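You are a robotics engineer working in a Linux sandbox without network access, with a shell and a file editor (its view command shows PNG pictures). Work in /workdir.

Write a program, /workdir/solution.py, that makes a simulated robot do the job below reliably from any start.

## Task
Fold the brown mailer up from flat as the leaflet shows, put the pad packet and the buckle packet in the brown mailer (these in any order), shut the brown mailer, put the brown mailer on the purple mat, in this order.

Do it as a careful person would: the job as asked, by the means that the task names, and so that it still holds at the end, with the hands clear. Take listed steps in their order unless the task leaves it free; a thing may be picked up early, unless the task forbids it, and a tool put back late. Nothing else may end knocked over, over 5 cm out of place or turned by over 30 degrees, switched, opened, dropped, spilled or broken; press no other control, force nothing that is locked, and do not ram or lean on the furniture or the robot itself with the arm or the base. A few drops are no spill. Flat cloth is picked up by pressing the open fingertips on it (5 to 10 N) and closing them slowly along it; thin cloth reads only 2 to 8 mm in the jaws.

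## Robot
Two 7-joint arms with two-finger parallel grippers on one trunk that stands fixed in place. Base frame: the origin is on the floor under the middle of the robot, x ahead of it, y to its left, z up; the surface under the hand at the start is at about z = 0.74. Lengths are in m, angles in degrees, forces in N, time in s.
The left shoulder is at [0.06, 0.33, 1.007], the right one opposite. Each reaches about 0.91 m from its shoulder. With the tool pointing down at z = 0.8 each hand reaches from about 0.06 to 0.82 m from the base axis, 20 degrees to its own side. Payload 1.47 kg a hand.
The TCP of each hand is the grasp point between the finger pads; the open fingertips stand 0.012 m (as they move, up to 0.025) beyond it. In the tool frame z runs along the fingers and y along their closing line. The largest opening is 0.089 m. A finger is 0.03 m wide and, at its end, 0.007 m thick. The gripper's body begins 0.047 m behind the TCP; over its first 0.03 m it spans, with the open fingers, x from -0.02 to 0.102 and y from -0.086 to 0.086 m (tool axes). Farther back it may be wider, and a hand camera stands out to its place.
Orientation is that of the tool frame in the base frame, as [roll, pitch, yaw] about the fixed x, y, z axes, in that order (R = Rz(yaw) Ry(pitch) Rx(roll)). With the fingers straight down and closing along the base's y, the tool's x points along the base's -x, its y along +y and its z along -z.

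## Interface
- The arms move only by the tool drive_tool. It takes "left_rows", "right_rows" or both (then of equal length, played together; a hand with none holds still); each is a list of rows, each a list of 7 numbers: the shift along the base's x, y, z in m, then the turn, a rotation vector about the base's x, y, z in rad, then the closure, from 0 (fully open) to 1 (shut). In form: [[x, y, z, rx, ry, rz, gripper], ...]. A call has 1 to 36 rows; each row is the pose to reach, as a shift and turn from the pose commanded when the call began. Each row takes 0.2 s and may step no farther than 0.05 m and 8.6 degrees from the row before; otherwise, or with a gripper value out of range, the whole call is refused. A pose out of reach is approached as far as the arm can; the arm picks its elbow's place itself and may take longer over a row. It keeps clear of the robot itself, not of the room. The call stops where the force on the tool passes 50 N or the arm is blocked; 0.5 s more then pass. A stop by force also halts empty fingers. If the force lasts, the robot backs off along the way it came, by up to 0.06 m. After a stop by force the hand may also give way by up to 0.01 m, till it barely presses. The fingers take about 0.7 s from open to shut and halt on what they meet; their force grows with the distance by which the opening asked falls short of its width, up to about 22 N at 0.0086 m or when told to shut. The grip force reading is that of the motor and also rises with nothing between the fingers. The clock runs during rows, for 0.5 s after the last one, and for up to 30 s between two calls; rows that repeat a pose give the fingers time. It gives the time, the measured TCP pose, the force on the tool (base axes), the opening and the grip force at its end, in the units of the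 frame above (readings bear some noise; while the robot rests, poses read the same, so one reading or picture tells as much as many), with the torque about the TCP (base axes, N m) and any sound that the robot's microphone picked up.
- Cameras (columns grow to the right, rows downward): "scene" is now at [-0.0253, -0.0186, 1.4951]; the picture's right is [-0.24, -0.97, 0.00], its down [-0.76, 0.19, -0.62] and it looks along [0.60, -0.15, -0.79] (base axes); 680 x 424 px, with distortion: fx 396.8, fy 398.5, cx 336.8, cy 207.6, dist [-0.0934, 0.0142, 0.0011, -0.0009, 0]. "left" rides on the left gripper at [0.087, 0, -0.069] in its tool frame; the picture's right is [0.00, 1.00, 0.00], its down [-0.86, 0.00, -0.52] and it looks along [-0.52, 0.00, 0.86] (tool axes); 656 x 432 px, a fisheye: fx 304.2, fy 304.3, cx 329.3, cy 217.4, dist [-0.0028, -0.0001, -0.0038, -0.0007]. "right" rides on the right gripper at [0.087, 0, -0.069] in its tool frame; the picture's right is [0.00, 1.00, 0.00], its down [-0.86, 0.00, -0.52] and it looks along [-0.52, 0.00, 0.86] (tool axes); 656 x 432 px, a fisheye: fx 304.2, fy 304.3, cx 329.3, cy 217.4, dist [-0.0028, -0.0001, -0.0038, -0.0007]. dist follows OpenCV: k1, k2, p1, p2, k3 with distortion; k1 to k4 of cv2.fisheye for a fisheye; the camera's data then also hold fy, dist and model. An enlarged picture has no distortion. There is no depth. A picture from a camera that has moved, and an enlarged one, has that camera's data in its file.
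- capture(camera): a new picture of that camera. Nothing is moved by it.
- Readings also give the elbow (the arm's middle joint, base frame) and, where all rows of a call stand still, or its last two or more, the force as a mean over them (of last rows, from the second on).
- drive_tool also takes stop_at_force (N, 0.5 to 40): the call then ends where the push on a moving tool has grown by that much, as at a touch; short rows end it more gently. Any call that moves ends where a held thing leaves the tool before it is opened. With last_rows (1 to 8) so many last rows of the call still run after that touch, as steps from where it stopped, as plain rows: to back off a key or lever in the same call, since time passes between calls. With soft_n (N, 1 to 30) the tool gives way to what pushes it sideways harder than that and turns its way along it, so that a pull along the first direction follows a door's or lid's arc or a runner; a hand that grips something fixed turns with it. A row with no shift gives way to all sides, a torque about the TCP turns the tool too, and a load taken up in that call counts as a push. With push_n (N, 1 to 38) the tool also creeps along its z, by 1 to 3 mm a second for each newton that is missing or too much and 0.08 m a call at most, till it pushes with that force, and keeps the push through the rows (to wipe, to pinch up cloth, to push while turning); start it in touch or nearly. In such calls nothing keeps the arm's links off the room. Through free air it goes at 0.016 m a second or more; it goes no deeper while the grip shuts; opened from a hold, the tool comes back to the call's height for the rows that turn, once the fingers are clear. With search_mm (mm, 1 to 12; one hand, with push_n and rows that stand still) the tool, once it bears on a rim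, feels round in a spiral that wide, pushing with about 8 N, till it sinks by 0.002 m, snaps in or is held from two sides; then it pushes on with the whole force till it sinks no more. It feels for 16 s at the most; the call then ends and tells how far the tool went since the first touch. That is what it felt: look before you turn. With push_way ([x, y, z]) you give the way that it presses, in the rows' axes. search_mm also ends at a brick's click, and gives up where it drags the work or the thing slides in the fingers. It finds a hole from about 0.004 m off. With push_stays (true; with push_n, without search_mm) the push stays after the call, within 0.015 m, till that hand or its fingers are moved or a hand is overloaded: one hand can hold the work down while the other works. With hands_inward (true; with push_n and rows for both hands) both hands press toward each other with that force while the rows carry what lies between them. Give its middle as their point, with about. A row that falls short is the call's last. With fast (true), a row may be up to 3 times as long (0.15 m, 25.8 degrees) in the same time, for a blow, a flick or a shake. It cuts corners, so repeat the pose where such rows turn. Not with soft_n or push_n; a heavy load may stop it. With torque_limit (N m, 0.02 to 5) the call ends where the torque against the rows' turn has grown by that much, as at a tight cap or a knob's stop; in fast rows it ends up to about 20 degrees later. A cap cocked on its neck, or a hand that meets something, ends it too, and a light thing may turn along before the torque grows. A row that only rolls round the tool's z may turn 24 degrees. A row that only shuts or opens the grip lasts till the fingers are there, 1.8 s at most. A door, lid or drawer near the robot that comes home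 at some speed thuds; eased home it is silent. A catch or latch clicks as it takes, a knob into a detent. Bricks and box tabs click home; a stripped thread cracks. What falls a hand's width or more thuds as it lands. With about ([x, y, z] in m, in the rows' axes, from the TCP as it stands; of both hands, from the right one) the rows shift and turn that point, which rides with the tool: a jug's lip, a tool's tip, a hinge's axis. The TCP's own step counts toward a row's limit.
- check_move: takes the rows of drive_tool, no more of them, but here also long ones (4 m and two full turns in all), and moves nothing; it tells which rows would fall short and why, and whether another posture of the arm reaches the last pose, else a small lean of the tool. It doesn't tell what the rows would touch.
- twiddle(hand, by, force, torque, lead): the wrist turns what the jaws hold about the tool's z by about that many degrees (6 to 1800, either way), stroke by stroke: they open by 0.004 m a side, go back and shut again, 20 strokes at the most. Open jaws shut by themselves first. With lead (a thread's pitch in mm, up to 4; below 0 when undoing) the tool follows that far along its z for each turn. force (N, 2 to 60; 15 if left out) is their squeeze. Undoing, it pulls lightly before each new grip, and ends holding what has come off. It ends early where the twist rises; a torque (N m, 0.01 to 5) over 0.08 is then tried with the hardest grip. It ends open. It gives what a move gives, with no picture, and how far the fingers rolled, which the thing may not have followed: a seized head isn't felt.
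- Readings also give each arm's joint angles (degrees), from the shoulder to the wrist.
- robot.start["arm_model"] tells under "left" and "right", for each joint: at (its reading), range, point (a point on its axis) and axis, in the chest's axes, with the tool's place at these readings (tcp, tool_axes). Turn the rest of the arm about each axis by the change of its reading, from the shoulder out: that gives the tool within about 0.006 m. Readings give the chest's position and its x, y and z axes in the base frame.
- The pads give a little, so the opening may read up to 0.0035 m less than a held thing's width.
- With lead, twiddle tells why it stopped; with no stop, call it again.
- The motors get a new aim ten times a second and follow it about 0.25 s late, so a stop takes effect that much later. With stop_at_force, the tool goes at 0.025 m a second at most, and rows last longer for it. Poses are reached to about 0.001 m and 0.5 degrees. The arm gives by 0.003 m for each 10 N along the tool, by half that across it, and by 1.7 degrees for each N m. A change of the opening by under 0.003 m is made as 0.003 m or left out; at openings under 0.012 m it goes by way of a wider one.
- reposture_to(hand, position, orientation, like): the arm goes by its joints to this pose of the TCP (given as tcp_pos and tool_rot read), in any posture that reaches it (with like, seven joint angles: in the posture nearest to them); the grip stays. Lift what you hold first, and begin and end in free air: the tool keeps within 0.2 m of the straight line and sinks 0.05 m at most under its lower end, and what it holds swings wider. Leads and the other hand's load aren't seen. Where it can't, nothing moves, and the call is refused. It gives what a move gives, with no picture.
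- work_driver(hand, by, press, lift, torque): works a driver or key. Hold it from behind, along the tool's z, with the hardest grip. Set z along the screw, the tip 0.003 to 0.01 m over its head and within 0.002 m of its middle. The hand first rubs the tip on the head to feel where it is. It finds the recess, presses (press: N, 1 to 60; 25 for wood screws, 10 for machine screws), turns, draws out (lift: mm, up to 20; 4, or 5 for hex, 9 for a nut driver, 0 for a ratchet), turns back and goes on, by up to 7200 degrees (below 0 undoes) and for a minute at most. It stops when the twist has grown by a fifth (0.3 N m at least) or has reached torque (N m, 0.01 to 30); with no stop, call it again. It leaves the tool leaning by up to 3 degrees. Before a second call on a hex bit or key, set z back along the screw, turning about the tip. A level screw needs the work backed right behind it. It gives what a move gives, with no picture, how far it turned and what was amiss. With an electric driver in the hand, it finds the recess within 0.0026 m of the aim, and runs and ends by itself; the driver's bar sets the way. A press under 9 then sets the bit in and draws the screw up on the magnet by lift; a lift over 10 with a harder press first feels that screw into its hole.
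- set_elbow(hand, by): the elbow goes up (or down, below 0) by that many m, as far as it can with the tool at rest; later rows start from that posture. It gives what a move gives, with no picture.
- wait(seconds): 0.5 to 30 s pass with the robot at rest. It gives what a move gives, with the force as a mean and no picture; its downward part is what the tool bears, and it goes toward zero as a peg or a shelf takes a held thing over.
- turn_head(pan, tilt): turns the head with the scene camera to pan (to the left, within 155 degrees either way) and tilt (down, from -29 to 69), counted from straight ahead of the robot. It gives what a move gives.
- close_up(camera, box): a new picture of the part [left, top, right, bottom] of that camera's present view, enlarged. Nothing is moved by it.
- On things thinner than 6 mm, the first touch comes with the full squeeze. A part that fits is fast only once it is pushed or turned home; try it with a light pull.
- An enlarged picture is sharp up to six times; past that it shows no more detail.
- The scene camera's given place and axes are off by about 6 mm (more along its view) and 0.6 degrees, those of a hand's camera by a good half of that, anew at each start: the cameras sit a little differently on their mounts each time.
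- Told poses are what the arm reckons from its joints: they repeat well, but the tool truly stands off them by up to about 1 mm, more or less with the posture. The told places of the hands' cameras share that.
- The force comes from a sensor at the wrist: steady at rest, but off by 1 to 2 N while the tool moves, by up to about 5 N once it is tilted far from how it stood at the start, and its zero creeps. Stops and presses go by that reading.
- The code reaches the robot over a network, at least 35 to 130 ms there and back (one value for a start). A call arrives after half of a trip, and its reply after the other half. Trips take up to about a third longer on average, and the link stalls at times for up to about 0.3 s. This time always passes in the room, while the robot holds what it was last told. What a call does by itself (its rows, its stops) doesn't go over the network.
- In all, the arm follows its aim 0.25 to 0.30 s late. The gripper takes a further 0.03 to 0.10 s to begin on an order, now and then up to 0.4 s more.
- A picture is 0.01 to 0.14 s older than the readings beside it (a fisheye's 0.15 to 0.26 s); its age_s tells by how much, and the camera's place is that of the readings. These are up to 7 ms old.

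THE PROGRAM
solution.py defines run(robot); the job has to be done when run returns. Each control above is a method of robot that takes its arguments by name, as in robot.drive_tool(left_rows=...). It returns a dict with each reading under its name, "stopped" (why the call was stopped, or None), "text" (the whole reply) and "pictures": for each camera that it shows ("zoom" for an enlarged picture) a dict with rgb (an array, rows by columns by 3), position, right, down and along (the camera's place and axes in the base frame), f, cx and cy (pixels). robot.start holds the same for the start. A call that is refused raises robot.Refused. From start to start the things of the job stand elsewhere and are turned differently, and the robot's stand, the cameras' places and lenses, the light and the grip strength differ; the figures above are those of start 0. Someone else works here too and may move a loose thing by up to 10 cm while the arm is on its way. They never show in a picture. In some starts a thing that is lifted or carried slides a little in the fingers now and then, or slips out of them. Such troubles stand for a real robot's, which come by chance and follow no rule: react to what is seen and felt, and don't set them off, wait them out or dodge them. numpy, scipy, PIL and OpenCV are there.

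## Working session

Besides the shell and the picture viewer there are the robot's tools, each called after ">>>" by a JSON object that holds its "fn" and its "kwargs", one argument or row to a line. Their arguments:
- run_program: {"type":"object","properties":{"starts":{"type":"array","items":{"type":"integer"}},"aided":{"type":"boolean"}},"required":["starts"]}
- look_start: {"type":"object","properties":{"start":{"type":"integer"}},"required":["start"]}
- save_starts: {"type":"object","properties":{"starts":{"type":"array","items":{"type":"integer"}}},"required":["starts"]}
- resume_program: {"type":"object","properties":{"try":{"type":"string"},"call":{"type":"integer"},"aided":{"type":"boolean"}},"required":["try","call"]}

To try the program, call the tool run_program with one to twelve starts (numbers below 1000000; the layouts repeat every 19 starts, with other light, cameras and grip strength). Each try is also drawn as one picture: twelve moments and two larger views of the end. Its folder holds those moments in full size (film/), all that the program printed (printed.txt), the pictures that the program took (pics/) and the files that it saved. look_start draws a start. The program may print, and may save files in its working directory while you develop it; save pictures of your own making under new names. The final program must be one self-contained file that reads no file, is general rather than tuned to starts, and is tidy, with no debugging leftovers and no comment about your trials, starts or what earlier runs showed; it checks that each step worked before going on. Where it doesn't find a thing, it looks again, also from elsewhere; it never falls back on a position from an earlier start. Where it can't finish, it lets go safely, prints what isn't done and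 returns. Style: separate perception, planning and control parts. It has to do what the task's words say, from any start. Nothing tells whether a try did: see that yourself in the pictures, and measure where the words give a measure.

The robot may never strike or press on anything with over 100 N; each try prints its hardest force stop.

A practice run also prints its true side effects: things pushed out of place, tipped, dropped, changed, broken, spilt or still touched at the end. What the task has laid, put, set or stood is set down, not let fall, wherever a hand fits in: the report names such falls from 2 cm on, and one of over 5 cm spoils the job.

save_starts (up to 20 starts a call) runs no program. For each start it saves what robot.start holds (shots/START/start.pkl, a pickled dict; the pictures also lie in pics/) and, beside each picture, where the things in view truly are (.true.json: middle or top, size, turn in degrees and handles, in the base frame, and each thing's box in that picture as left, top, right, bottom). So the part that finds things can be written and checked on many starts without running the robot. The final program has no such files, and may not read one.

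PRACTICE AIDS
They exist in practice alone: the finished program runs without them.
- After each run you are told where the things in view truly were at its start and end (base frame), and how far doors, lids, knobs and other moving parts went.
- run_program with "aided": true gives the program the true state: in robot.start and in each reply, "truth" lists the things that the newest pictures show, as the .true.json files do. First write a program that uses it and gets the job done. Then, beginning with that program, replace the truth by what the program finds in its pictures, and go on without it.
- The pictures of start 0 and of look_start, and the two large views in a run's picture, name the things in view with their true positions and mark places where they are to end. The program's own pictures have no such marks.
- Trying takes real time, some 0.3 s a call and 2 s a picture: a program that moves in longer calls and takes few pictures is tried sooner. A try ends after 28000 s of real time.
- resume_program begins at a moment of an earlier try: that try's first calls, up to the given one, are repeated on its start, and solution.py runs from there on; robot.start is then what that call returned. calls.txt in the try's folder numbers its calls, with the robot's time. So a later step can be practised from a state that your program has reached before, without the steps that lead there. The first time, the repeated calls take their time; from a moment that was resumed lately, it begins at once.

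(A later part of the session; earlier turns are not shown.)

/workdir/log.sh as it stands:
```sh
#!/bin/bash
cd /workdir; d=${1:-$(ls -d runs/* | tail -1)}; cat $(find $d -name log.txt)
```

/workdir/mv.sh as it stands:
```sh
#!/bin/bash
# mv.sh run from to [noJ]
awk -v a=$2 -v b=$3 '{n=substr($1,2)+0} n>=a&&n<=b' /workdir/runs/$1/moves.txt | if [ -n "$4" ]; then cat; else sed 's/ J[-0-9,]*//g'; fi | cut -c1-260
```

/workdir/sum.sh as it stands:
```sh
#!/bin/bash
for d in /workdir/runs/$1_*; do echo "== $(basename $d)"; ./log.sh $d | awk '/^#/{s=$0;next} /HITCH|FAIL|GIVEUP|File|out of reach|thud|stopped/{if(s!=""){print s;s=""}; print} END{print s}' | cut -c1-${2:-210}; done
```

>>> {"fn": "run_program", "kwargs": {
  "starts": [57,75,61,62,64,66,59,58],
  "aided": true
}}

```text
start 57: the program ran to its end; ended at 842 s after 410 calls; force stops 0; side effects: none; picture: runs/069_start57/film.png
truly, at the start (base frame, m): brown mailer middle [0.697, -0.086, 0.741], turned 92.0 degrees; pad packet middle [0.518, 0.122, 0.748], turned -80.0 degrees; brown mailer inside top [0.693, -0.086, 0.743], turned 92.0 degrees; buckle packet middle [0.478, 0.209, 0.748], turned -5.0 degrees; purple mat top [0.62, -0.45, 0.742], turned -90.0 degrees; brown mailer left lid wing middle [0.542, -0.189, 0.741], turned to 0.0 degrees (shut 90.0, open 0.0); brown mailer tuck flap middle [0.464, -0.094, 0.741], turned to -0.0 degrees (shut 90.0, open 0.0); brown mailer lid middle [0.539, -0.091, 0.741], turned to -0.0 degrees (shut 90.0, open 0.0); brown mailer left back ear middle [0.623, -0.196, 0.741], turned to 0.0 degrees (shut 90.0, open 0.0); brown mailer back wall middle [0.617, -0.089, 0.741], turned to -0.0 degrees (shut 90.0, open 0.0); brown mailer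 right lid wing middle [0.535, 0.006, 0.741], turned to 0.0 degrees (shut 90.0, open 0.0); brown mailer left inner wall middle [0.704, -0.266, 0.741], turned to -0.0 degrees (shut 90.0, open 0.0); brown mailer left wall top middle [0.703, -0.235, 0.741], turned to -0.0 degrees (shut 90.0, open 0.0); brown mailer left outer wall middle [0.701, -0.203, 0.741], turned to -0.0 degrees (shut 90.0, open 0.0); brown mailer right back ear middle [0.615, 0.019, 0.741], turned to 0.0 degrees (shut 90.0, open 0.0)
truly, at the end (base frame, m): brown mailer middle [0.61, -0.438, 0.743], turned -89.0 degrees; pad packet middle [0.611, -0.412, 0.753], turned -179.0 degrees; brown mailer front wall middle [0.558, -0.439, 0.772], turned to 89.3 degrees (shut 90.0, open 0.0); brown mailer tuck flap middle [0.561, -0.439, 0.771], turned to 88.3 degrees (shut 90.0, open 0.0); brown mailer lid middle [0.61, -0.438, 0.798], turned to 91.2 degrees (shut 90.0, open 0.0); brown mailer left front ear middle [0.579, -0.354, 0.771], turned to 89.6 degrees (shut 90.0, open 0.0); brown mailer left wall top middle [0.608, -0.353, 0.8], turned to 93.0 degrees (shut 90.0, open 0.0); brown mailer right front ear middle [0.581, -0.524, 0.771], turned to 89.5 degrees (shut 90.0, open 0.0); brown mailer right wall top middle [0.611, -0.523, 0.8], turned to 92.5 degrees (shut 90.0, open 0.0); brown mailer left lid wing middle [0.609, -0.361, 0.778], turned to 88.9 degrees (shut 90.0, open 0.0); brown mailer left inner wall middle [0.608, -0.357, 0.772], turned to 86.3 degrees (shut 90.0, open 0.0); brown mailer left outer wall middle [0.608, -0.35, 0.772], turned to 89.5 degrees (shut 90.0, open 0.0); brown mailer right lid wing middle [0.612, -0.516, 0.778], turned to 89.0 degrees (shut 90.0, open 0.0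); brown mailer right inner wall middle [0.611, -0.52, 0.773], turned to 86.8 degrees (shut 90.0, open 0.0); brown mailer right outer wall middle [0.611, -0.527, 0.772], turned to 89.5 degrees (shut 90.0, open 0.0); lamp box middle [0.51, 0.671, 0.761], turned -3.0 degrees
truly, parts that move: brown mailer left lid wing turns from 90 (shut) to 0 (open) degrees: 0 at the start, -1.6 to 154.4 on the way, 88.9 at the end; brown mailer tuck flap turns from 90 (shut) to 0 (open) degrees: -0 at the start, -1.1 to 124.9 on the way, 88.3 at the end; brown mailer lid turns from 90 (shut) to 0 (open) degrees: -0 at the start, -2.8 to 91.3 on the way, 91.2 at the end; brown mailer left back ear turns from 90 (shut) to 0 (open) degrees: 0 at the start, -48.4 to 156.3 on the way, 89.5 at the end; brown mailer back wall turns from 90 (shut) to 0 (open) degrees: -0 at the start, -0 to 154.4 on the way, 91.1 at the end; brown mailer right lid wing turns from 90 (shut) to 0 (open) degrees: 0 at the start, -8.1 to 154.7 on the way, 89 at the end; brown mailer left inner wall turns from 90 (shut) to 0 (open) degrees: -0 at the start, -0 to 109.8 on the way, 86.3 at the end; brown mailer left wall top turns from 90 (shut) to 0 (open) degrees: -0 at the start, -0.6 to 94.5 on the way, 93 at the end

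start 75: the program ran to its end; ended at 868 s after 415 calls; force stops 0; side effects: none; picture: runs/069_start75/film.png
truly, at the start (base frame, m): brown mailer middle [0.606, -0.087, 0.741], turned 136.0 degrees; pad packet middle [0.736, 0.1, 0.748], turned 164.0 degrees; brown mailer inside top [0.603, -0.09, 0.743], turned 136.0 degrees; buckle packet middle [0.585, 0.179, 0.748], turned -152.0 degrees; purple mat top [0.57, -0.45, 0.742], turned -90.0 degrees; brown mailer right front ear middle [0.582, 0.044, 0.741], turned to -0.0 degrees (shut 90.0, open 0.0); brown mailer right inner wall middle [0.476, 0.037, 0.741], turned to -0.0 degrees (shut 90.0, open 0.0); brown mailer right wall top middle [0.498, 0.016, 0.741], turned to -0.0 degrees (shut 90.0, open 0.0); brown mailer right lid wing middle [0.425, -0.134, 0.741], turned to 0.0 degrees (shut 90.0, open 0.0); brown mailer tuck flap middle [0.445, -0.255, 0.741], turned to -0.0 degrees (shut 90.0, open 0.0); brown mailer lid middle [0.496, -0.201, 0.741], turned to -0.0 degrees (shut 90.0, open 0.0); brown mailer right outer wall middle [0.521, -0.006, 0.741], turned to -0.0 degrees (shut 90.0, open 0.0); brown mailer right back ear middle [0.474, -0.069, 0.741], turned to 0.0 degrees (shut 90.0, open 0.0); brown mailer back wall middle [0.55, -0.145, 0.741], turned to -0.0 degrees (shut 90.0, open 0.0); brown mailer front wall middle [0.661, -0.029, 0.741], turned to 0.0 degrees (shut 90.0, open 0.0); brown mailer left lid wing middle [0.567, -0.269, 0.741], turned to 0.0 degrees (shut 90.0, open 0.0)
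truly, at the end (base frame, m): brown mailer middle [0.573, -0.45, 0.743], turned -89.0 degrees; pad packet middle [0.579, -0.422, 0.753], turned 0.0 degrees; brown mailer front wall middle [0.521, -0.45, 0.772], turned to 89.3 degrees (shut 90.0, open 0.0); brown mailer tuck flap middle [0.524, -0.45, 0.771], turned to 88.4 degrees (shut 90.0, open 0.0); brown mailer lid middle [0.573, -0.45, 0.798], turned to 91.2 degrees (shut 90.0, open 0.0); brown mailer left wall top middle [0.572, -0.364, 0.8], turned to 92.5 degrees (shut 90.0, open 0.0); brown mailer left front ear middle [0.542, -0.365, 0.771], turned to 89.7 degrees (shut 90.0, open 0.0); brown mailer right wall top middle [0.574, -0.535, 0.8], turned to 92.5 degrees (shut 90.0, open 0.0); brown mailer left lid wing middle [0.573, -0.372, 0.778], turned to 88.9 degrees (shut 90.0, open 0.0); brown mailer left inner wall middle [0.572, -0.368, 0.773], turned to 86.7 degrees (shut 90.0, open 0.0); brown mailer left outer wall middle [0.572, -0.361, 0.772], turned to 89.5 degrees (shut 90.0, open 0.0); brown mailer right lid wing middle [0.575, -0.527, 0.778], turned to 88.9 degrees (shut 90.0, open 0.0); brown mailer right inner wall middle [0.574, -0.531, 0.773], turned to 86.8 degrees (shut 90.0, open 0.0); brown mailer right outer wall middle [0.574, -0.538, 0.772], turned to 89.5 degrees (shut 90.0, open 0.0); brown mailer left back ear middle [0.6, -0.364, 0.77], turned to 89.5 degrees (shut 90.0, open 0.0); brown mailer back wall middle [0.624, -0.449, 0.772], turned to 91.1 degrees (shut 90.0, open 0.0)
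truly, parts that move: brown mailer right front ear turns from 90 (shut) to 0 (open) degrees: -0 at the start, -60.2 to 160.4 on the way, 89.4 at the end; brown mailer right inner wall turns from 90 (shut) to 0 (open) degrees: -0 at the start, -0 to 109.3 on the way, 86.8 at the end; brown mailer right wall top turns from 90 (shut) to 0 (open) degrees: -0 at the start, -0 to 94.8 on the way, 92.5 at the end; brown mailer right lid wing turns from 90 (shut) to 0 (open) degrees: 0 at the start, -9.2 to 152.8 on the way, 88.9 at the end; brown mailer tuck flap turns from 90 (shut) to 0 (open) degrees: -0 at the start, -0.7 to 124.8 on the way, 88.4 at the end; brown mailer lid turns from 90 (shut) to 0 (open) degrees: -0 at the start, -4.4 to 91.3 on the way, 91.2 at the end; brown mailer right outer wall turns from 90 (shut) to 0 (open) degrees: -0 at the start, -0 to 90.4 on the way, 89.5 at the end; brown mailer right back ear turns from 90 (shut) to 0 (open) degrees: 0 at the start, -51.9 to 154.5 on the way, 89.5 at the end

start 61: the program ran to its end; ended at 230 s after 120 calls; force stops 2, the hardest at 50 N; side effects: spares box is still touched; picture: runs/069_start61/film.png
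truly, at the start (base frame, m): brown mailer middle [0.525, -0.103, 0.741], turned -46.0 degrees; pad packet middle [0.503, 0.155, 0.748], turned -36.0 degrees; brown mailer inside top [0.528, -0.1, 0.743], turned -46.0 degrees; buckle packet middle [0.703, 0.331, 0.748], turned 149.0 degrees; purple mat top [0.57, -0.4, 0.742], turned -90.0 degrees; brown mailer left inner wall middle [0.4, 0.026, 0.741], turned to -0.0 degrees (shut 90.0, open 0.0); brown mailer left back ear middle [0.507, 0.029, 0.741], turned to 0.0 degrees (shut 90.0, open 0.0); brown mailer left wall top middle [0.422, 0.004, 0.741], turned to -0.0 degrees (shut 90.0, open 0.0); brown mailer left lid wing middle [0.572, 0.077, 0.741], turned to 0.0 degrees (shut 90.0, open 0.0); brown mailer left outer wall middle [0.444, -0.019, 0.741], turned to -0.0 degrees (shut 90.0, open 0.0); brown mailer left front ear middle [0.394, -0.08, 0.741], turned to -0.0 degrees (shut 90.0, open 0.0); brown mailer back wall middle [0.583, -0.047, 0.741], turned to -0.0 degrees (shut 90.0, open 0.0); brown mailer lid middle [0.639, 0.007, 0.741], turned to -0.0 degrees (shut 90.0, open 0.0); brown mailer front wall middle [0.468, -0.158, 0.741], turned to 0.0 degrees (shut 90.0, open 0.0); brown mailer tuck flap middle [0.693, 0.059, 0.741], turned to -0.0 degrees (shut 90.0, open 0.0); brown mailer right front ear middle [0.543, -0.235, 0.741], turned to -0.0 degrees (shut 90.0, open 0.0)
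truly, at the end (base frame, m): brown mailer middle [0.434, 0.0, 0.741], turned -89.0 degrees; pad packet middle [0.504, 0.296, 0.748], turned -37.0 degrees; brown mailer inside top [0.438, 0.0, 0.743], turned -89.0 degrees; buckle packet middle [0.703, 0.331, 0.748], turned 149.0 degrees; purple mat top [0.57, -0.4, 0.742], turned -90.0 degrees; brown mailer right front ear middle [0.37, -0.108, 0.765], turned to -16.8 degrees (shut 90.0, open 0.0); brown mailer back wall middle [0.515, 0.002, 0.741], turned to 0.0 degrees (shut 90.0, open 0.0); brown mailer front wall middle [0.373, -0.001, 0.768], turned to 69.9 degrees (shut 90.0, open 0.0); brown mailer right outer wall middle [0.437, -0.117, 0.742], turned to 0.6 degrees (shut 90.0, open 0.0); brown mailer left back ear middle [0.511, 0.109, 0.742], turned to 0.1 degrees (shut 90.0, open 0.0); brown mailer left outer wall middle [0.432, 0.117, 0.742], turned to 0.2 degrees (shut 90.0, open 0.0); brown mailer right wall top middle [0.437, -0.149, 0.742], turned to 0.0 degrees (shut 90.0, open 0.0); brown mailer right back ear middle [0.515, -0.106, 0.742], turned to 0.7 degrees (shut 90.0, open 0.0); brown mailer lid middle [0.593, 0.003, 0.741], turned to -0.0 degrees (shut 90.0, open 0.0); brown mailer left front ear middle [0.365, 0.105, 0.765], turned to -16.8 degrees (shut 90.0, open 0.0); brown mailer right inner wall middle [0.438, -0.18, 0.743], turned to -0.0 degrees (shut 90.0, open 0.0)
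truly, parts that move: brown mailer left inner wall turns from 90 (shut) to 0 (open) degrees: -0 at the start, -0 to -0 on the way, -0 at the end; brown mailer left back ear turns from 90 (shut) to 0 (open) degrees: 0 at the start, 0 to 0.1 on the way, 0.1 at the end; brown mailer left wall top turns from 90 (shut) to 0 (open) degrees: -0 at the start, -0 to -0 on the way, 0 at the end; brown mailer left lid wing turns from 90 (shut) to 0 (open) degrees: 0 at the start, 0 to 0 on the way, 0 at the end; brown mailer left outer wall turns from 90 (shut) to 0 (open) degrees: -0 at the start, -0 to 0.2 on the way, 0.2 at the end; brown mailer left front ear turns from 90 (shut) to 0 (open) degrees: -0 at the start, -62.1 to -0 on the way, -16.8 at the end; brown mailer back wall turns from 90 (shut) to 0 (open) degrees: -0 at the start, -0 to -0 on the way, 0 at the end; brown mailer lid turns from 90 (shut) to 0 (open) degrees: -0 at the start, -0 to -0 on the way, -0 at the end

start 62: the program ran to its end; ended at 906 s after 453 calls; force stops 0; side effects: none; picture: runs/069_start62/film.png
truly, at the start (base frame, m): brown mailer middle [0.467, -0.047, 0.741], turned -136.0 degrees; pad packet middle [0.531, 0.221, 0.748], turned -171.0 degrees; brown mailer inside top [0.47, -0.05, 0.743], turned -136.0 degrees; buckle packet middle [0.381, 0.162, 0.748], turned -89.0 degrees; purple mat top [0.52, -0.4, 0.742], turned -90.0 degrees; brown mailer right back ear middle [0.444, -0.178, 0.741], turned to 0.0 degrees (shut 90.0, open 0.0); brown mailer right wall top middle [0.36, -0.15, 0.741], turned to -0.0 degrees (shut 90.0, open 0.0); brown mailer right inner wall middle [0.337, -0.171, 0.741], turned to -0.0 degrees (shut 90.0, open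 0.0); brown mailer left front ear middle [0.49, 0.084, 0.741], turned to -0.0 degrees (shut 90.0, open 0.0); brown mailer right outer wall middle [0.383, -0.128, 0.741], turned to -0.0 degrees (shut 90.0, open 0.0); brown mailer right lid wing middle [0.507, -0.229, 0.741], turned to 0.0 degrees (shut 90.0, open 0.0); brown mailer front wall middle [0.412, 0.011, 0.741], turned to 0.0 degrees (shut 90.0, open 0.0); brown mailer back wall middle [0.523, -0.104, 0.741], turned to -0.0 degrees (shut 90.0, open 0.0); brown mailer right front ear middle [0.335, -0.064, 0.741], turned to -0.0 degrees (shut 90.0, open 0.0); brown mailer lid middle [0.577, -0.161, 0.741], turned to -0.0 degrees (shut 90.0, open 0.0); brown mailer left outer wall middle [0.552, 0.034, 0.741], turned to -0.0 degrees (shut 90.0, open 0.0)
truly, at the end (base frame, m): brown mailer middle [0.519, -0.4, 0.743], turned -89.0 degrees; pad packet middle [0.519, -0.368, 0.753], turned 1.0 degrees; brown mailer front wall middle [0.467, -0.401, 0.772], turned to 89.3 degrees (shut 90.0, open 0.0); brown mailer tuck flap middle [0.47, -0.401, 0.771], turned to 88.3 degrees (shut 90.0, open 0.0); brown mailer lid middle [0.52, -0.4, 0.798], turned to 91.2 degrees (shut 90.0, open 0.0); brown mailer right wall top middle [0.521, -0.485, 0.8], turned to 91.6 degrees (shut 90.0, open 0.0); brown mailer right front ear middle [0.491, -0.485, 0.771], turned to 89.5 degrees (shut 90.0, open 0.0); brown mailer left wall top middle [0.518, -0.315, 0.8], turned to 92.5 degrees (shut 90.0, open 0.0); brown mailer right lid wing middle [0.521, -0.477, 0.778], turned to 88.9 degrees (shut 90.0, open 0.0); brown mailer right inner wall middle [0.521, -0.481, 0.773], turned to 87.7 degrees (shut 90.0, open 0.0); brown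 mailer right outer wall middle [0.521, -0.488, 0.772], turned to 89.5 degrees (shut 90.0, open 0.0); brown mailer left front ear middle [0.489, -0.315, 0.771], turned to 89.5 degrees (shut 90.0, open 0.0); brown mailer left lid wing middle [0.519, -0.322, 0.778], turned to 89.1 degrees (shut 90.0, open 0.0); brown mailer left inner wall middle [0.518, -0.318, 0.773], turned to 86.7 degrees (shut 90.0, open 0.0); brown mailer left outer wall middle [0.518, -0.311, 0.772], turned to 89.5 degrees (shut 90.0, open 0.0); brown mailer back wall middle [0.57, -0.399, 0.772], turned to 91.1 degrees (shut 90.0, open 0.0)
truly, parts that move: brown mailer right back ear turns from 90 (shut) to 0 (open) degrees: 0 at the start, -70.7 to 155.9 on the way, 89.4 at the end; brown mailer right wall top turns from 90 (shut) to 0 (open) degrees: -0 at the start, -0 to 94.5 on the way, 91.6 at the end; brown mailer right inner wall turns from 90 (shut) to 0 (open) degrees: -0 at the start, -0 to 110.8 on the way, 87.7 at the end; brown mailer left front ear turns from 90 (shut) to 0 (open) degrees: -0 at the start, -54.7 to 158.9 on the way, 89.5 at the end; brown mailer right outer wall turns from 90 (shut) to 0 (open) degrees: -0 at the start, -0.1 to 90.6 on the way, 89.5 at the end; brown mailer right lid wing turns from 90 (shut) to 0 (open) degrees: 0 at the start, -10.5 to 153.1 on the way, 88.9 at the end; brown mailer front wall turns from 90 (shut) to 0 (open) degrees: 0 at the start, 0 to 153.8 on the way, 89.3 at the end; brown mailer back wall turns from 90 (shut) to 0 (open) degrees: -0 at the start, -0 to 160.6 on the way, 91.1 at the end

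start 64: the program ran to its end; ended at 395 s after 198 calls; force stops 0; side effects: spares box is still touched; spares box right side is still touched; spares box right inner is still touched; picture: runs/069_start64/film.png
truly, at the start (base frame, m): brown mailer middle [0.567, -0.083, 0.741], turned -63.0 degrees; pad packet middle [0.835, 0.209, 0.748], turned -152.0 degrees; brown mailer inside top [0.571, -0.081, 0.743], turned -63.0 degrees; buckle packet middle [0.601, 0.33, 0.748], turned -140.0 degrees; purple mat top [0.62, -0.45, 0.742], turned -90.0 degrees; brown mailer left inner wall middle [0.485, 0.077, 0.741], turned to -0.0 degrees (shut 90.0, open 0.0); brown mailer front wall middle [0.496, -0.119, 0.741], turned to 0.0 degrees (shut 90.0, open 0.0); brown mailer left wall top middle [0.499, 0.049, 0.741], turned to -0.0 degrees (shut 90.0, open 0.0); brown mailer right front ear middle [0.546, -0.214, 0.741], turned to -0.0 degrees (shut 90.0, open 0.0); brown mailer left back ear middle [0.588, 0.048, 0.741], turned to 0.0 degrees (shut 90.0, open 0.0); brown mailer left outer wall middle [0.514, 0.021, 0.741], turned to -0.0 degrees (shut 90.0, open 0.0); brown mailer left front ear middle [0.448, -0.023, 0.741], turned to -0.0 degrees (shut 90.0, open 0.0); brown mailer left lid wing middle [0.664, 0.076, 0.741], turned to 0.0 degrees (shut 90.0, open 0.0); brown mailer right outer wall middle [0.62, -0.187, 0.741], turned to -0.0 degrees (shut 90.0, open 0.0); brown mailer right wall top middle [0.635, -0.215, 0.741], turned to -0.0 degrees (shut 90.0, open 0.0); brown mailer right inner wall middle [0.649, -0.243, 0.741], turned to -0.0 degrees (shut 90.0, open 0.0)
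truly, at the end (base frame, m): brown mailer middle [0.459, -0.008, 0.742], turned -93.0 degrees; pad packet middle [0.835, 0.209, 0.748], turned -152.0 degrees; brown mailer inside top [0.463, -0.008, 0.743], turned -93.0 degrees; buckle packet middle [0.601, 0.33, 0.748], turned -140.0 degrees; purple mat top [0.62, -0.45, 0.742], turned -90.0 degrees; brown mailer right front ear middle [0.42, -0.091, 0.773], turned to 89.4 degrees (shut 90.0, open 0.0); brown mailer right inner wall middle [0.455, -0.083, 0.777], turned to 115.4 degrees (shut 90.0, open 0.0); brown mailer right wall top middle [0.454, -0.093, 0.801], turned to 48.2 degrees (shut 90.0, open 0.0); brown mailer right outer wall middle [0.454, -0.096, 0.771], turned to 89.6 degrees (shut 90.0, open 0.0); brown mailer right back ear middle [0.496, -0.095, 0.776], turned to 89.3 degrees (shut 90.0, open 0.0); brown mailer left outer wall middle [0.464, 0.109, 0.742], turned to 0.6 degrees (shut 90.0, open 0.0); brown mailer front wall middle [0.402, -0.005, 0.769], turned to 79.4 degrees (shut 90.0, open 0.0); brown mailer left front ear middle [0.398, 0.101, 0.766], turned to -25.1 degrees (shut 90.0, open 0.0); brown mailer left back ear middle [0.531, 0.096, 0.764], turned to -13.6 degrees (shut 90.0, open 0.0); brown mailer back wall middle [0.521, -0.01, 0.768], turned to 67.1 degrees (shut 90.0, open 0.0); brown mailer left wall top middle [0.466, 0.141, 0.742], turned to -0.5 degrees (shut 90.0, open 0.0)
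truly, parts that move: brown mailer left inner wall turns from 90 (shut) to 0 (open) degrees: -0 at the start, -0 to 0.6 on the way, 0.4 at the end; brown mailer front wall turns from 90 (shut) to 0 (open) degrees: 0 at the start, -0.3 to 153.2 on the way, 79.4 at the end; brown mailer left wall top turns from 90 (shut) to 0 (open) degrees: -0 at the start, -0.6 to -0 on the way, -0.5 at the end; brown mailer right front ear turns from 90 (shut) to 0 (open) degrees: -0 at the start, -51.7 to 160.6 on the way, 89.4 at the end; brown mailer left back ear turns from 90 (shut) to 0 (open) degrees: 0 at the start, -36.5 to 0.3 on the way, -13.6 at the end; brown mailer left outer wall turns from 90 (shut) to 0 (open) degrees: -0 at the start, -0.1 to 0.9 on the way, 0.6 at the end; brown mailer left front ear turns from 90 (shut) to 0 (open) degrees: -0 at the start, -51.7 to 0.1 on the way, -25.1 at the end; brown mailer left lid wing turns from 90 (shut) to 0 (open) degrees: 0 at the start, -1.4 to 0 on the way, -1.3 at the end

start 66: the program ran to its end; ended at 820 s after 398 calls; force stops 0; side effects: none; picture: runs/069_start66/film.png
truly, at the start (base frame, m): brown mailer middle [0.458, -0.076, 0.741], turned -19.0 degrees; pad packet middle [0.355, 0.307, 0.748], turned 22.0 degrees; brown mailer inside top [0.46, -0.072, 0.743], turned -19.0 degrees; buckle packet middle [0.64, 0.28, 0.748], turned 134.0 degrees; purple mat top [0.47, -0.35, 0.742], turned -90.0 degrees; brown mailer front wall middle [0.432, -0.151, 0.741], turned to 0.0 degrees (shut 90.0, open 0.0); brown mailer tuck flap middle [0.535, 0.144, 0.741], turned to -0.0 degrees (shut 90.0, open 0.0); brown mailer right front ear middle [0.534, -0.185, 0.741], turned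 to -0.0 degrees (shut 90.0, open 0.0); brown mailer left lid wing middle [0.418, 0.106, 0.741], turned to 0.0 degrees (shut 90.0, open 0.0); brown mailer left front ear middle [0.331, -0.115, 0.741], turned to -0.0 degrees (shut 90.0, open 0.0); brown mailer right outer wall middle [0.569, -0.114, 0.741], turned to -0.0 degrees (shut 90.0, open 0.0); brown mailer lid middle [0.51, 0.074, 0.741], turned to -0.0 degrees (shut 90.0, open 0.0); brown mailer left outer wall middle [0.348, -0.037, 0.741], turned to -0.0 degrees (shut 90.0, open 0.0); brown mailer back wall middle [0.485, 0.0, 0.741], turned to -0.0 degrees (shut 90.0, open 0.0); brown mailer right wall top middle [0.599, -0.125, 0.741], turned to -0.0 degrees (shut 90.0, open 0.0); brown mailer left wall top middle [0.318, -0.027, 0.741], turned to -0.0 degrees (shut 90.0, open 0.0)
truly, at the end (base frame, m): brown mailer middle [0.473, -0.35, 0.743], turned -90.0 degrees; pad packet middle [0.478, -0.322, 0.753], turned 179.0 degrees; brown mailer right wall top middle [0.473, -0.435, 0.8], turned to 92.6 degrees (shut 90.0, open 0.0); brown mailer right front ear middle [0.443, -0.435, 0.771], turned to 89.4 degrees (shut 90.0, open 0.0); brown mailer lid middle [0.473, -0.35, 0.798], turned to 91.2 degrees (shut 90.0, open 0.0); brown mailer front wall middle [0.421, -0.35, 0.772], turned to 89.3 degrees (shut 90.0, open 0.0); brown mailer tuck flap middle [0.424, -0.35, 0.771], turned to 88.3 degrees (shut 90.0, open 0.0); brown mailer right lid wing middle [0.474, -0.427, 0.778], turned to 88.9 degrees (shut 90.0, open 0.0); brown mailer right inner wall middle [0.473, -0.431, 0.773], turned to 86.7 degrees (shut 90.0, open 0.0); brown mailer right outer wall middle [0.473, -0.438, 0.772], turned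 to 89.5 degrees (shut 90.0, open 0.0); brown mailer left wall top middle [0.472, -0.265, 0.8], turned to 92.4 degrees (shut 90.0, open 0.0); brown mailer left front ear middle [0.443, -0.265, 0.771], turned to 89.7 degrees (shut 90.0, open 0.0); brown mailer back wall middle [0.524, -0.35, 0.772], turned to 91.1 degrees (shut 90.0, open 0.0); brown mailer left lid wing middle [0.473, -0.273, 0.778], turned to 88.9 degrees (shut 90.0, open 0.0); brown mailer left inner wall middle [0.472, -0.269, 0.773], turned to 86.8 degrees (shut 90.0, open 0.0); brown mailer left outer wall middle [0.472, -0.261, 0.772], turned to 89.5 degrees (shut 90.0, open 0.0)
truly, parts that move: brown mailer front wall turns from 90 (shut) to 0 (open) degrees: 0 at the start, 0 to 154 on the way, 89.3 at the end; brown mailer tuck flap turns from 90 (shut) to 0 (open) degrees: -0 at the start, -0.2 to 126 on the way, 88.3 at the end; brown mailer right front ear turns from 90 (shut) to 0 (open) degrees: -0 at the start, -55.6 to 156.9 on the way, 89.4 at the end; brown mailer left lid wing turns from 90 (shut) to 0 (open) degrees: 0 at the start, -4.3 to 153 on the way, 88.9 at the end; brown mailer left front ear turns from 90 (shut) to 0 (open) degrees: -0 at the start, -55.6 to 161.4 on the way, 89.7 at the end; brown mailer right outer wall turns from 90 (shut) to 0 (open) degrees: -0 at the start, -0 to 90.8 on the way, 89.5 at the end; brown mailer lid turns from 90 (shut) to 0 (open) degrees: -0 at the start, -4.3 to 91.3 on the way, 91.2 at the end; brown mailer left outer wall turns from 90 (shut) to 0 (open) degrees: -0 at the start, -0.1 to 90.4 on the way, 89.5 at the end

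start 59: the program ran to its end; ended at 777 s after 394 calls; force stops 0; side effects: none; picture: runs/069_start59/film.png
truly, at the start (base frame, m): brown mailer middle [0.537, 0.06, 0.741], turned -57.0 degrees; pad packet middle [0.519, 0.338, 0.748], turned -155.0 degrees; brown mailer inside top [0.541, 0.062, 0.743], turned -57.0 degrees; buckle packet middle [0.717, 0.36, 0.748], turned 37.0 degrees; purple mat top [0.62, -0.3, 0.742], turned -90.0 degrees; brown mailer right front ear middle [0.531, -0.073, 0.741], turned to -0.0 degrees (shut 90.0, open 0.0); brown mailer front wall middle [0.471, 0.016, 0.741], turned to 0.0 degrees (shut 90.0, open 0.0); brown mailer right outer wall middle [0.602, -0.038, 0.741], turned to -0.0 degrees (shut 90.0, open 0.0); brown mailer right wall top middle [0.619, -0.065, 0.741], turned to -0.0 degrees (shut 90.0, open 0.0); brown mailer right inner wall middle [0.636, -0.09, 0.741], turned to -0.0 degrees (shut 90.0, open 0.0); brown mailer left front ear middle [0.413, 0.106, 0.741], turned to -0.0 degrees (shut 90.0, open 0.0); brown mailer right back ear middle [0.662, 0.013, 0.741], turned to 0.0 degrees (shut 90.0, open 0.0); lamp box middle [0.51, 0.821, 0.761], turned -3.0 degrees; brown mailer back wall middle [0.604, 0.104, 0.741], turned to -0.0 degrees (shut 90.0, open 0.0); brown mailer left outer wall middle [0.473, 0.157, 0.741], turned to -0.0 degrees (shut 90.0, open 0.0); brown mailer left wall top middle [0.456, 0.184, 0.741], turned to -0.0 degrees (shut 90.0, open 0.0)
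truly, at the end (base frame, m): brown mailer middle [0.622, -0.301, 0.743], turned -90.0 degrees; pad packet middle [0.625, -0.275, 0.753], turned 0.0 degrees; brown mailer right front ear middle [0.592, -0.386, 0.771], turned to 89.5 degrees (shut 90.0, open 0.0); brown mailer right wall top middle [0.622, -0.386, 0.8], turned to 92.7 degrees (shut 90.0, open 0.0); brown mailer front wall middle [0.57, -0.301, 0.772], turned to 89.3 degrees (shut 90.0, open 0.0); brown mailer tuck flap middle [0.573, -0.301, 0.771], turned to 88.3 degrees (shut 90.0, open 0.0); brown mailer right lid wing middle [0.623, -0.379, 0.778], turned to 88.9 degrees (shut 90.0, open 0.0); brown mailer right outer wall middle [0.622, -0.39, 0.772], turned to 89.5 degrees (shut 90.0, open 0.0); brown mailer right inner wall middle [0.622, -0.383, 0.773], turned to 86.6 degrees (shut 90.0, open 0.0); brown mailer lid middle [0.622, -0.301, 0.798], turned to 91.2 degrees (shut 90.0, open 0.0); brown mailer left front ear middle [0.592, -0.216, 0.771], turned to 89.6 degrees (shut 90.0, open 0.0); brown mailer left wall top middle [0.621, -0.216, 0.8], turned to 92.8 degrees (shut 90.0, open 0.0); brown mailer left lid wing middle [0.622, -0.224, 0.778], turned to 88.9 degrees (shut 90.0, open 0.0); brown mailer left inner wall middle [0.621, -0.22, 0.772], turned to 86.5 degrees (shut 90.0, open 0.0); brown mailer back wall middle [0.673, -0.301, 0.772], turned to 91.1 degrees (shut 90.0, open 0.0); brown mailer left outer wall middle [0.621, -0.213, 0.772], turned to 89.5 degrees (shut 90.0, open 0.0)
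truly, parts that move: brown mailer right front ear turns from 90 (shut) to 0 (open) degrees: -0 at the start, -57.3 to 160.4 on the way, 89.5 at the end; brown mailer front wall turns from 90 (shut) to 0 (open) degrees: 0 at the start, -0.2 to 154.6 on the way, 89.3 at the end; brown mailer right outer wall turns from 90 (shut) to 0 (open) degrees: -0 at the start, -0 to 90.4 on the way, 89.5 at the end; brown mailer right wall top turns from 90 (shut) to 0 (open) degrees: -0 at the start, -0 to 94.7 on the way, 92.7 at the end; brown mailer right inner wall turns from 90 (shut) to 0 (open) degrees: -0 at the start, -0 to 110.1 on the way, 86.6 at the end; brown mailer left front ear turns from 90 (shut) to 0 (open) degrees: -0 at the start, -57.3 to 161 on the way, 89.6 at the end; brown mailer right back ear turns from 90 (shut) to 0 (open) degrees: 0 at the start, -49 to 152.4 on the way, 89.5 at the end; brown mailer back wall turns from 90 (shut) to 0 (open) degrees: -0 at the start, -0 to 154.5 on the way, 91.1 at the end

start 58: the program ran to its end; ended at 822 s after 414 calls; force stops 0; side effects: none; picture: runs/069_start58/film.png
truly, at the start (base frame, m): brown mailer middle [0.477, -0.129, 0.741], turned -97.0 degrees; pad packet middle [0.698, 0.091, 0.748], turned 61.0 degrees; brown mailer inside top [0.481, -0.129, 0.743], turned -97.0 degrees; buckle packet middle [0.773, 0.2, 0.748], turned 101.0 degrees; purple mat top [0.57, -0.45, 0.742], turned -90.0 degrees; lamp box middle [0.46, 0.671, 0.761], turned -3.0 degrees; brown mailer right wall top middle [0.458, -0.276, 0.741], turned to -0.0 degrees (shut 90.0, open 0.0); brown mailer right outer wall middle [0.462, -0.245, 0.741], turned to -0.0 degrees (shut 90.0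, open 0.0); brown mailer right inner wall middle [0.454, -0.307, 0.741], turned to -0.0 degrees (shut 90.0, open 0.0); header sign middle [0.64, 0.695, 0.785], turned 0.0 degrees; brown mailer right front ear middle [0.385, -0.225, 0.741], turned to -0.0 degrees (shut 90.0, open 0.0); brown mailer right back ear middle [0.541, -0.245, 0.741], turned to 0.0 degrees (shut 90.0, open 0.0); pad box middle [0.46, 0.759, 0.756], turned -2.0 degrees; brown mailer front wall middle [0.398, -0.119, 0.741], turned to 0.0 degrees (shut 90.0, open 0.0); brown mailer back wall middle [0.556, -0.139, 0.741], turned to -0.0 degrees (shut 90.0, open 0.0); brown mailer right lid wing middle [0.622, -0.246, 0.741], turned to 0.0 degrees (shut 90.0, open 0.0)
truly, at the end (base frame, m): brown mailer middle [0.571, -0.45, 0.743], turned -89.0 degrees; pad packet middle [0.573, -0.424, 0.753], turned 1.0 degrees; brown mailer front wall middle [0.52, -0.45, 0.772], turned to 89.3 degrees (shut 90.0, open 0.0); brown mailer tuck flap middle [0.523, -0.45, 0.772], turned to 88.4 degrees (shut 90.0, open 0.0); brown mailer lid middle [0.572, -0.45, 0.799], turned to 91.1 degrees (shut 90.0, open 0.0); brown mailer left wall top middle [0.57, -0.364, 0.8], turned to 91.2 degrees (shut 90.0, open 0.0); brown mailer left front ear middle [0.541, -0.365, 0.771], turned to 89.6 degrees (shut 90.0, open 0.0); brown mailer right wall top middle [0.573, -0.535, 0.8], turned to 92.4 degrees (shut 90.0, open 0.0); brown mailer right front ear middle [0.544, -0.535, 0.771], turned to 89.6 degrees (shut 90.0, open 0.0); brown mailer left lid wing middle [0.571, -0.373, 0.778], turned to 90.4 degrees (shut 90.0, open 0.0); brown mailer left inner wall middle [0.57, -0.368, 0.773], turned to 88.1 degrees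 (shut 90.0, open 0.0); brown mailer left outer wall middle [0.57, -0.361, 0.772], turned to 89.5 degrees (shut 90.0, open 0.0); brown mailer right lid wing middle [0.574, -0.526, 0.778], turned to 92.6 degrees (shut 90.0, open 0.0); brown mailer right inner wall middle [0.573, -0.531, 0.773], turned to 86.8 degrees (shut 90.0, open 0.0); brown mailer right outer wall middle [0.573, -0.538, 0.772], turned to 89.5 degrees (shut 90.0, open 0.0); brown mailer back wall middle [0.622, -0.449, 0.772], turned to 91.1 degrees (shut 90.0, open 0.0)
truly, parts that move: brown mailer right wall top turns from 90 (shut) to 0 (open) degrees: -0 at the start, -0 to 94.2 on the way, 92.4 at the end; brown mailer right outer wall turns from 90 (shut) to 0 (open) degrees: -0 at the start, -0 to 90.4 on the way, 89.5 at the end; brown mailer right inner wall turns from 90 (shut) to 0 (open) degrees: -0 at the start, -0 to 109.6 on the way, 86.8 at the end; brown mailer right front ear turns from 90 (shut) to 0 (open) degrees: -0 at the start, -62.5 to 160.7 on the way, 89.6 at the end; brown mailer right back ear turns from 90 (shut) to 0 (open) degrees: 0 at the start, -50.7 to 154 on the way, 89.4 at the end; brown mailer front wall turns from 90 (shut) to 0 (open) degrees: 0 at the start, -0.1 to 156.1 on the way, 89.3 at the end; brown mailer back wall turns from 90 (shut) to 0 (open) degrees: -0 at the start, -0 to 155 on the way, 91.1 at the end; brown mailer right lid wing turns from 90 (shut) to 0 (open) degrees: 0 at the start, -9.6 to 157.7 on the way, 92.6 at the end
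```

```bash
cd /workdir && ./sum.sh 069 200; echo; cat runs/069_start61/log.txt | cut -c1-220
```

```text
== 069_start57
#410 t=841 real=1631 END
== 069_start58
#330 t=652 real=1252 fold the right wing
  #336 HITCH it found no way there; nothing moved
#413 t=822 real=1573 END
== 069_start59
#394 t=777 real=1565 END
== 069_start61
#63 t=124 real=231 fold the front wall up
  #91 HITCH the front wall does not stand
  #102 ['crease', 'fold_front'] ['stopped in row 4 (right hand): the force on the tool passed its limit at 50 N (the readings are from after the stop); the commanded pose is now the measured one']
  #102 HITCH stopped in row 4 (right hand): the force on the tool passed its limit at 50 N (the readings are from after the stop); the commanded pose is now the measured one
  #120 ['crease', 'fold_front'] ['stopped in row 5 (left hand): the force on the tool passed its limit at 50 N (the readings are from after the stop); the commanded pose is now the measured one']
  #120 HITCH stopped in row 5 (left hand): the force on the tool passed its limit at 50 N (the readings are from after the stop); the commanded pose is now the measured one
GIVEUP stopped in row 5 (left hand): the force on the tool passed its limit at 50 N (the readings are from after the stop); the commanded pose is now the measured one

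== 069_start62
#22 t=38 real=59 lay the blank out
  #45 ['park'] ['stopped in row 10 (left hand): the held thing left the tool; the commanded pose is now the measured one']
  #45 HITCH the load slipped from the fingers
#138 t=276 real=503 fold the back wall up
  #155 HITCH the pad lost the flap's edge
#353 t=706 real=1376 put the pad packet in
  #366 ['set_down', 'pack'] ['stopped in row 1 (left hand): the held thing left the tool; the commanded pose is now the measured one']
  #366 HITCH the load slipped from the fingers
#453 t=906 real=1773 END
== 069_start64
#138 t=293 real=580 roll the right wall over
  #156 HITCH the side wall did not close
  #177 HITCH the side wall did not close
  #198 HITCH the side wall did not close
GIVEUP the side wall did not close

== 069_start66
#80 t=168 real=329 fold the back wall up
  #99 HITCH the pad lost the flap's edge
#398 t=819 real=1663 END
== 069_start75
#373 t=784 real=1558 shut the lid
  #383 ['lower_lid', 'shut'] ['stopped in row 25 (left hand): the held thing left the tool; the commanded pose is now the measured one']
#415 t=868 real=1693 END

#0 t=0 real=0 look the bench over
  #5 find 94.5,531.5,44.2 err -8.8,6.2,0.4
  #19 seen 0.73
  #19 calib True err 0.2,-1.1,-0.1
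#22 t=36 real=55 lay the blank out
  #23 find 102.8,525.7,43.7 err -0.5,0.4,-0.2
  #25 packet pad scene 0.63 err -0.4,-2.2,-1.0
  #28 packet pad left 0.89 err 0.6,0.8,-1.0
  #38 find 102.2,525.4,43.7 err -1.0,0.2,-0.1
  #48 find -1.8,434.4,1.3 err -1.1,0.0,-0.5
#48 t=100 real=193 measure the blank
  #49 find -1.8,434.4,1.3 err -1.1,0.0,-0.5
  #63 seen 0.62
  #63 calib True err -0.3,-0.9,-0.6
#63 t=124 real=231 fold the front wall up
  #65 track 0.004 err -0.3,-0.9,-0.6
  #71 track 0.002 err -0.3,-0.9,-0.6
  #91 read 60 {'fron': 90, 'LFE': -31, 'RFE': -31}
  #91 HITCH the front wall does not stand
  #93 track 0.016 err -0.5,-1.2,-0.5
  #99 track 0.015 err -0.3,-1.0,-0.5
  #102 ['crease', 'fold_front'] ['stopped in row 4 (right hand): the force on the tool passed its limit at 50 N (the readings are from after the stop); the commanded pose is now the measured one']
  #102 HITCH stopped in row 4 (right hand): the force on the tool passed its limit at 50 N (the readings are from after the stop); the commanded pose is now the measured one
  #111 track 0.015 err -0.5,-1.0,-0.4
  #117 track 0.014 err 0.0,-0.9,-0.4
  #120 ['crease', 'fold_front'] ['stopped in row 5 (left hand): the force on the tool passed its limit at 50 N (the readings are from after the stop); the commanded pose is now the measured one']
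  #120 HITCH stopped in row 5 (left hand): the force on the tool passed its limit at 50 N (the readings are from after the stop); the commanded pose is now the measured one
GIVEUP stopped in row 5 (left hand): the force on the tool passed its limit at 50 N (the readings are from after the stop); the commanded pose is now the measured one
```

```bash
cd /workdir && cat dev/per.py; ls runs/069_start61/ | head -40; grep -h "read.*fron" runs/06[789]*/log.txt | awk '{print $3,$4,$5,$6,$7}' | sort | uniq -c | sort -k1nr | head -50
```

```text
import pickle,json,glob,time,sys
for f in ('a_geometry','b_perception'): exec(open(f'/workdir/src/{f}.py').read())
np.set_printoptions(precision=1,suppress=True,linewidth=200)
def tplace(t):
    p=to_bench(t.get('centre',t.get('top'))); return Place(p[0],p[1],wrap(t['yaw']+90))
def pd(a,b,per=360): return 'None' if a is None else '(%.1f %.1f %.1f)'%(a.x-b.x,a.y-b.y,wrap(a.yaw-b.yaw,per))
def overlay(view,m,im=None,col=(255,255,0)):
    im=view.rgb.copy() if im is None else im
    p=CARD.edges(m)[0]; vis=~CARD.hidden(m,p,view.eye)
    for u,v in view.project(p[vis]):
        if 0<=u<im.shape[1]-1 and 0<=v<im.shape[0]-1: im[int(round(v)),int(round(u))]=col; im[int(round(v)),int(round(u))-1]=col
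    return im
def show(ims,cols=3,scale=1,fn='/workdir/pics/t.png'):
    ims=[cv2.resize(np.uint8(np.clip(i,0,255)),None,fx=scale,fy=scale,interpolation=cv2.INTER_AREA) for i in ims]
    ims=[np.dstack([i]*3) if i.ndim==2 else i for i in ims]
    h=max(i.shape[0] for i in ims); w=max(i.shape[1] for i in ims); W=np.zeros((h*((len(ims)+cols-1)//cols),w*cols,3),np.uint8)
    for j,i in enumerate(ims): W[j//cols*h:j//cols*h+i.shape[0],j%cols*w:j%cols*w+i.shape[1]]=i
    cv2.imwrite(fn,W[:,:,::-1])
def shot(k):
    s=pickle.load(open(f'/workdir/shots/{k}/start.pkl','rb')); T={}
    for f in glob.glob(f'/workdir/shots/{k}/pics/*.true.json'): T.update({t['name']:t for t in json.load(open(f))['things']})
    return s,T
_w=open('/workdir/dev/wrap.py').read(); exec(_w[_w.index('TN={'):_w.index('class Spy')])
def load(f):
    d=pickle.load(open(f,'rb')); cam=f.split('_')[-1][:-4]; cam='scene' if cam=='zoom' else cam
    return View(d['pic'],cam,d['mounts'][cam]),Mailer(Place(*d['place']),d['folds']),true_mailer(d['all']),d
004_scene.pkl
005_scene.pkl
009_left.pkl
010_right.pkl
013_left.pkl
014_right.pkl
019_zoom.pkl
022_scene.pkl
023_scene.pkl
024_scene.pkl
025_zoom.pkl
028_left.pkl
038_scene.pkl
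048_scene.pkl
049_scene.pkl
053_left.pkl
054_right.pkl
057_left.pkl
058_right.pkl
063_zoom.pkl
065_zoom.pkl
071_zoom.pkl
091_zoom.pkl
093_zoom.pkl
099_zoom.pkl
111_zoom.pkl
117_zoom.pkl
calls.txt
film
film.png
log.txt
moves.txt
pics
printed.txt
solution.py
states.txt
     14 82 {'fron': 81}  
     12 92 {'fron': 91}  
     10 84 {'fron': 83}  
      6 80 {'fron': 80}  
      4 82 {'fron': 80}  
      3 82 {'fron': 82}  
      2 70 {'fron': 78}  
      2 72 {'fron': 77}  
      2 80 {'fron': 79}  
      2 80 {'fron': 81}  
      2 90 {'fron': 89, 'LFE': -28,
      2 90 {'fron': 90, 'LFE': -32,
      2 92 {'fron': 89, 'LFE': -30,
      2 92 {'fron': 89, 'LFE': -31,
      2 92 {'fron': 90}  
      2 94 {'fron': 91}  
      1 60 {'fron': 90, 'LFE': -31,
      1 68 {'fron': 71}  
      1 68 {'fron': 75}  
      1 70 {'fron': 76}  
      1 70 {'fron': 77}  
      1 70 {'fron': 79}  
      1 72 {'fron': 78}  
      1 72 {'fron': 82}  
      1 74 {'fron': 76}  
      1 74 {'fron': 77}  
      1 74 {'fron': 78}  
      1 76 {'fron': 76}  
      1 76 {'fron': 78}  
      1 76 {'fron': 79}  
      1 76 {'fron': 80}  
      1 78 {'fron': 78}  
      1 78 {'fron': 79}  
      1 82 {'fron': 79}  
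      1 84 {'fron': 79}  
      1 84 {'fron': 82}  
      1 86 {'fron': 84}  
      1 86 {'fron': 86}  
      1 90 {'fron': 88, 'LFE': -25,
      1 90 {'fron': 88, 'LFE': -26,
      1 90 {'fron': 88, 'LFE': -27,
      1 90 {'fron': 88, 'LFE': -28,
      1 90 {'fron': 88}  
      1 90 {'fron': 89, 'LFE': -30,
      1 90 {'fron': 89}  
      1 92 {'fron': 90, 'LFE': -32,
      1 92 {'fron': 90, 'LFE': -33,
      1 92 {'fron': 90, 'LFE': -34,
      1 92 {'fron': 92}  
      1 93 {'fron': 88, 'LFE': -28,
```

```bash
cd /workdir && sed -n '/fold the right ears/,$p' runs/069_start64/log.txt | cut -c1-200; ./mv.sh 069_start64 138 160
```

```text
#119 t=253 real=491 fold the right ears in
  #120 track 0.046 err -0.9,-0.6,-0.2
  #122 track 0.043 err -1.0,-0.3,-0.0
  #128 track 0.040 err -0.9,-0.5,0.0
  #138 read 88 {'back': 79}
  #138 read 80 {'fron': 80}
  #138 read 92 {'RBE': 90}
  #138 read 92 {'RFE': 92}
#138 t=293 real=580 roll the right wall over
  #139 read flat {'RW': 0, 'RC': 0, 'RL': 0}
  #140 track 0.028 err -1.3,-0.4,-0.1
  #156 HITCH the side wall did not close
  #161 read sprung {'RW': 51, 'RC': 38, 'RL': 61}
  #166 read sprung {'RW': 51, 'RC': 38, 'RL': 61}
  #167 track 0.078 err -1.5,-0.1,-0.4
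  #169 track 0.077 err -1.5,-0.4,-0.3
  #175 track 0.071 err -0.9,-0.4,-0.4
  #177 HITCH the side wall did not close
  #182 read sprung {'RW': 51, 'RC': 37, 'RL': 65}
  #187 read sprung {'RW': 51, 'RC': 37, 'RL': 65}
  #188 track 0.077 err -1.2,-0.5,0.0
  #190 track 0.076 err -1.4,-0.4,0.0
  #196 track 0.071 err -1.0,-0.2,0.0
  #198 HITCH the side wall did not close
GIVEUP the side wall did not close
#141 roll_side r 182.3,-27.7,103.5 g59.5 F0.3,0.0,-0.3 | 
#142 crack<roll_side r 182.1,-27.1,11.4 g59.5 F0.1,-0.1,0.1 | 
#143 crack<roll_side r 177.5,-25.8,3.5 g61.2 F7.2,-1.5,7.0 | 
#144 crack<roll_side r 177.8,-26.0,3.7 g60.7 F4.2,-0.6,6.2 | 
#145 crack<roll_side r 174.6,-26.2,25.4 g60.4 F4.0,0.4,0.3 | RW=6 RC=7 RL=6
#146 crack<roll_side r 167.1,-27.0,46.1 g60.0 F2.9,0.5,0.3 | RW=12 RC=12 RL=11
#147 crack<roll_side r 155.3,-27.0,65.2 g60.0 F3.0,-1.1,0.6 | RW=20 RC=15 RL=14
#148 crack<roll_side r 140.1,-26.4,81.5 g60.0 F2.2,-0.8,0.6 | RW=30 RC=17
#149 crack<roll_side r 181.2,-26.9,22.7 g59.5 F0.2,0.0,-0.1 | RW=12 RC=5 RL=1
#150 raise_flap<roll_side r 174.3,-26.7,5.7 g60.0 F2.5,-0.7,0.2 | RW=7
#151 raise_flap<roll_side r 38.6,-26.6,103.4 g60.4 F3.8,0.3,1.3 | back=73 RC=14 RL=9 RWg=126 RFE=104
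#152 crease<roll_side r 30.1,-19.6,59.8 g31.9 F-0.3,0.4,2.7 | back=66 RW=91 RC=67 RL=26 RFE=94 RBE=98
#153 wait<crease  | RC=69
#154 crease<roll_side r 54.5,-19.7,134.7 g31.9 F0.3,0.0,-0.3 | RC=40 RL=12 RWg=56
#155 roll_side r 68.6,-20.3,50.9 g47.5 F0.1,-0.7,2.5 | RC=72 RL=27 RFE=96 RBE=101
#156 roll_side r 84.0,-20.1,21.8 g18.0 F-2.7,-0.3,-2.0 | RC=50 RL=116 RFE=89 RBE=89 box 2.8,460.2,-2.2
#157 let_go<withdraw r 83.7,-19.3,107.5 g84.4 F0.1,0.4,-0.3 | RW=51 RC=38 RL=61
#158 let_go<withdraw r 170.0,-35.3,120.0 g84.4 F0.4,-0.6,-0.5 | 
#159 _wait_at<stand_aside r 256.3,-9.1,260.2 g84.4 F0.3,0.2,-0.2 | RBE=85
#160 repose<_wait_at r 255.0,-8.9,260.3 g84.4 F0.2,0.1,-0.1 | 
```

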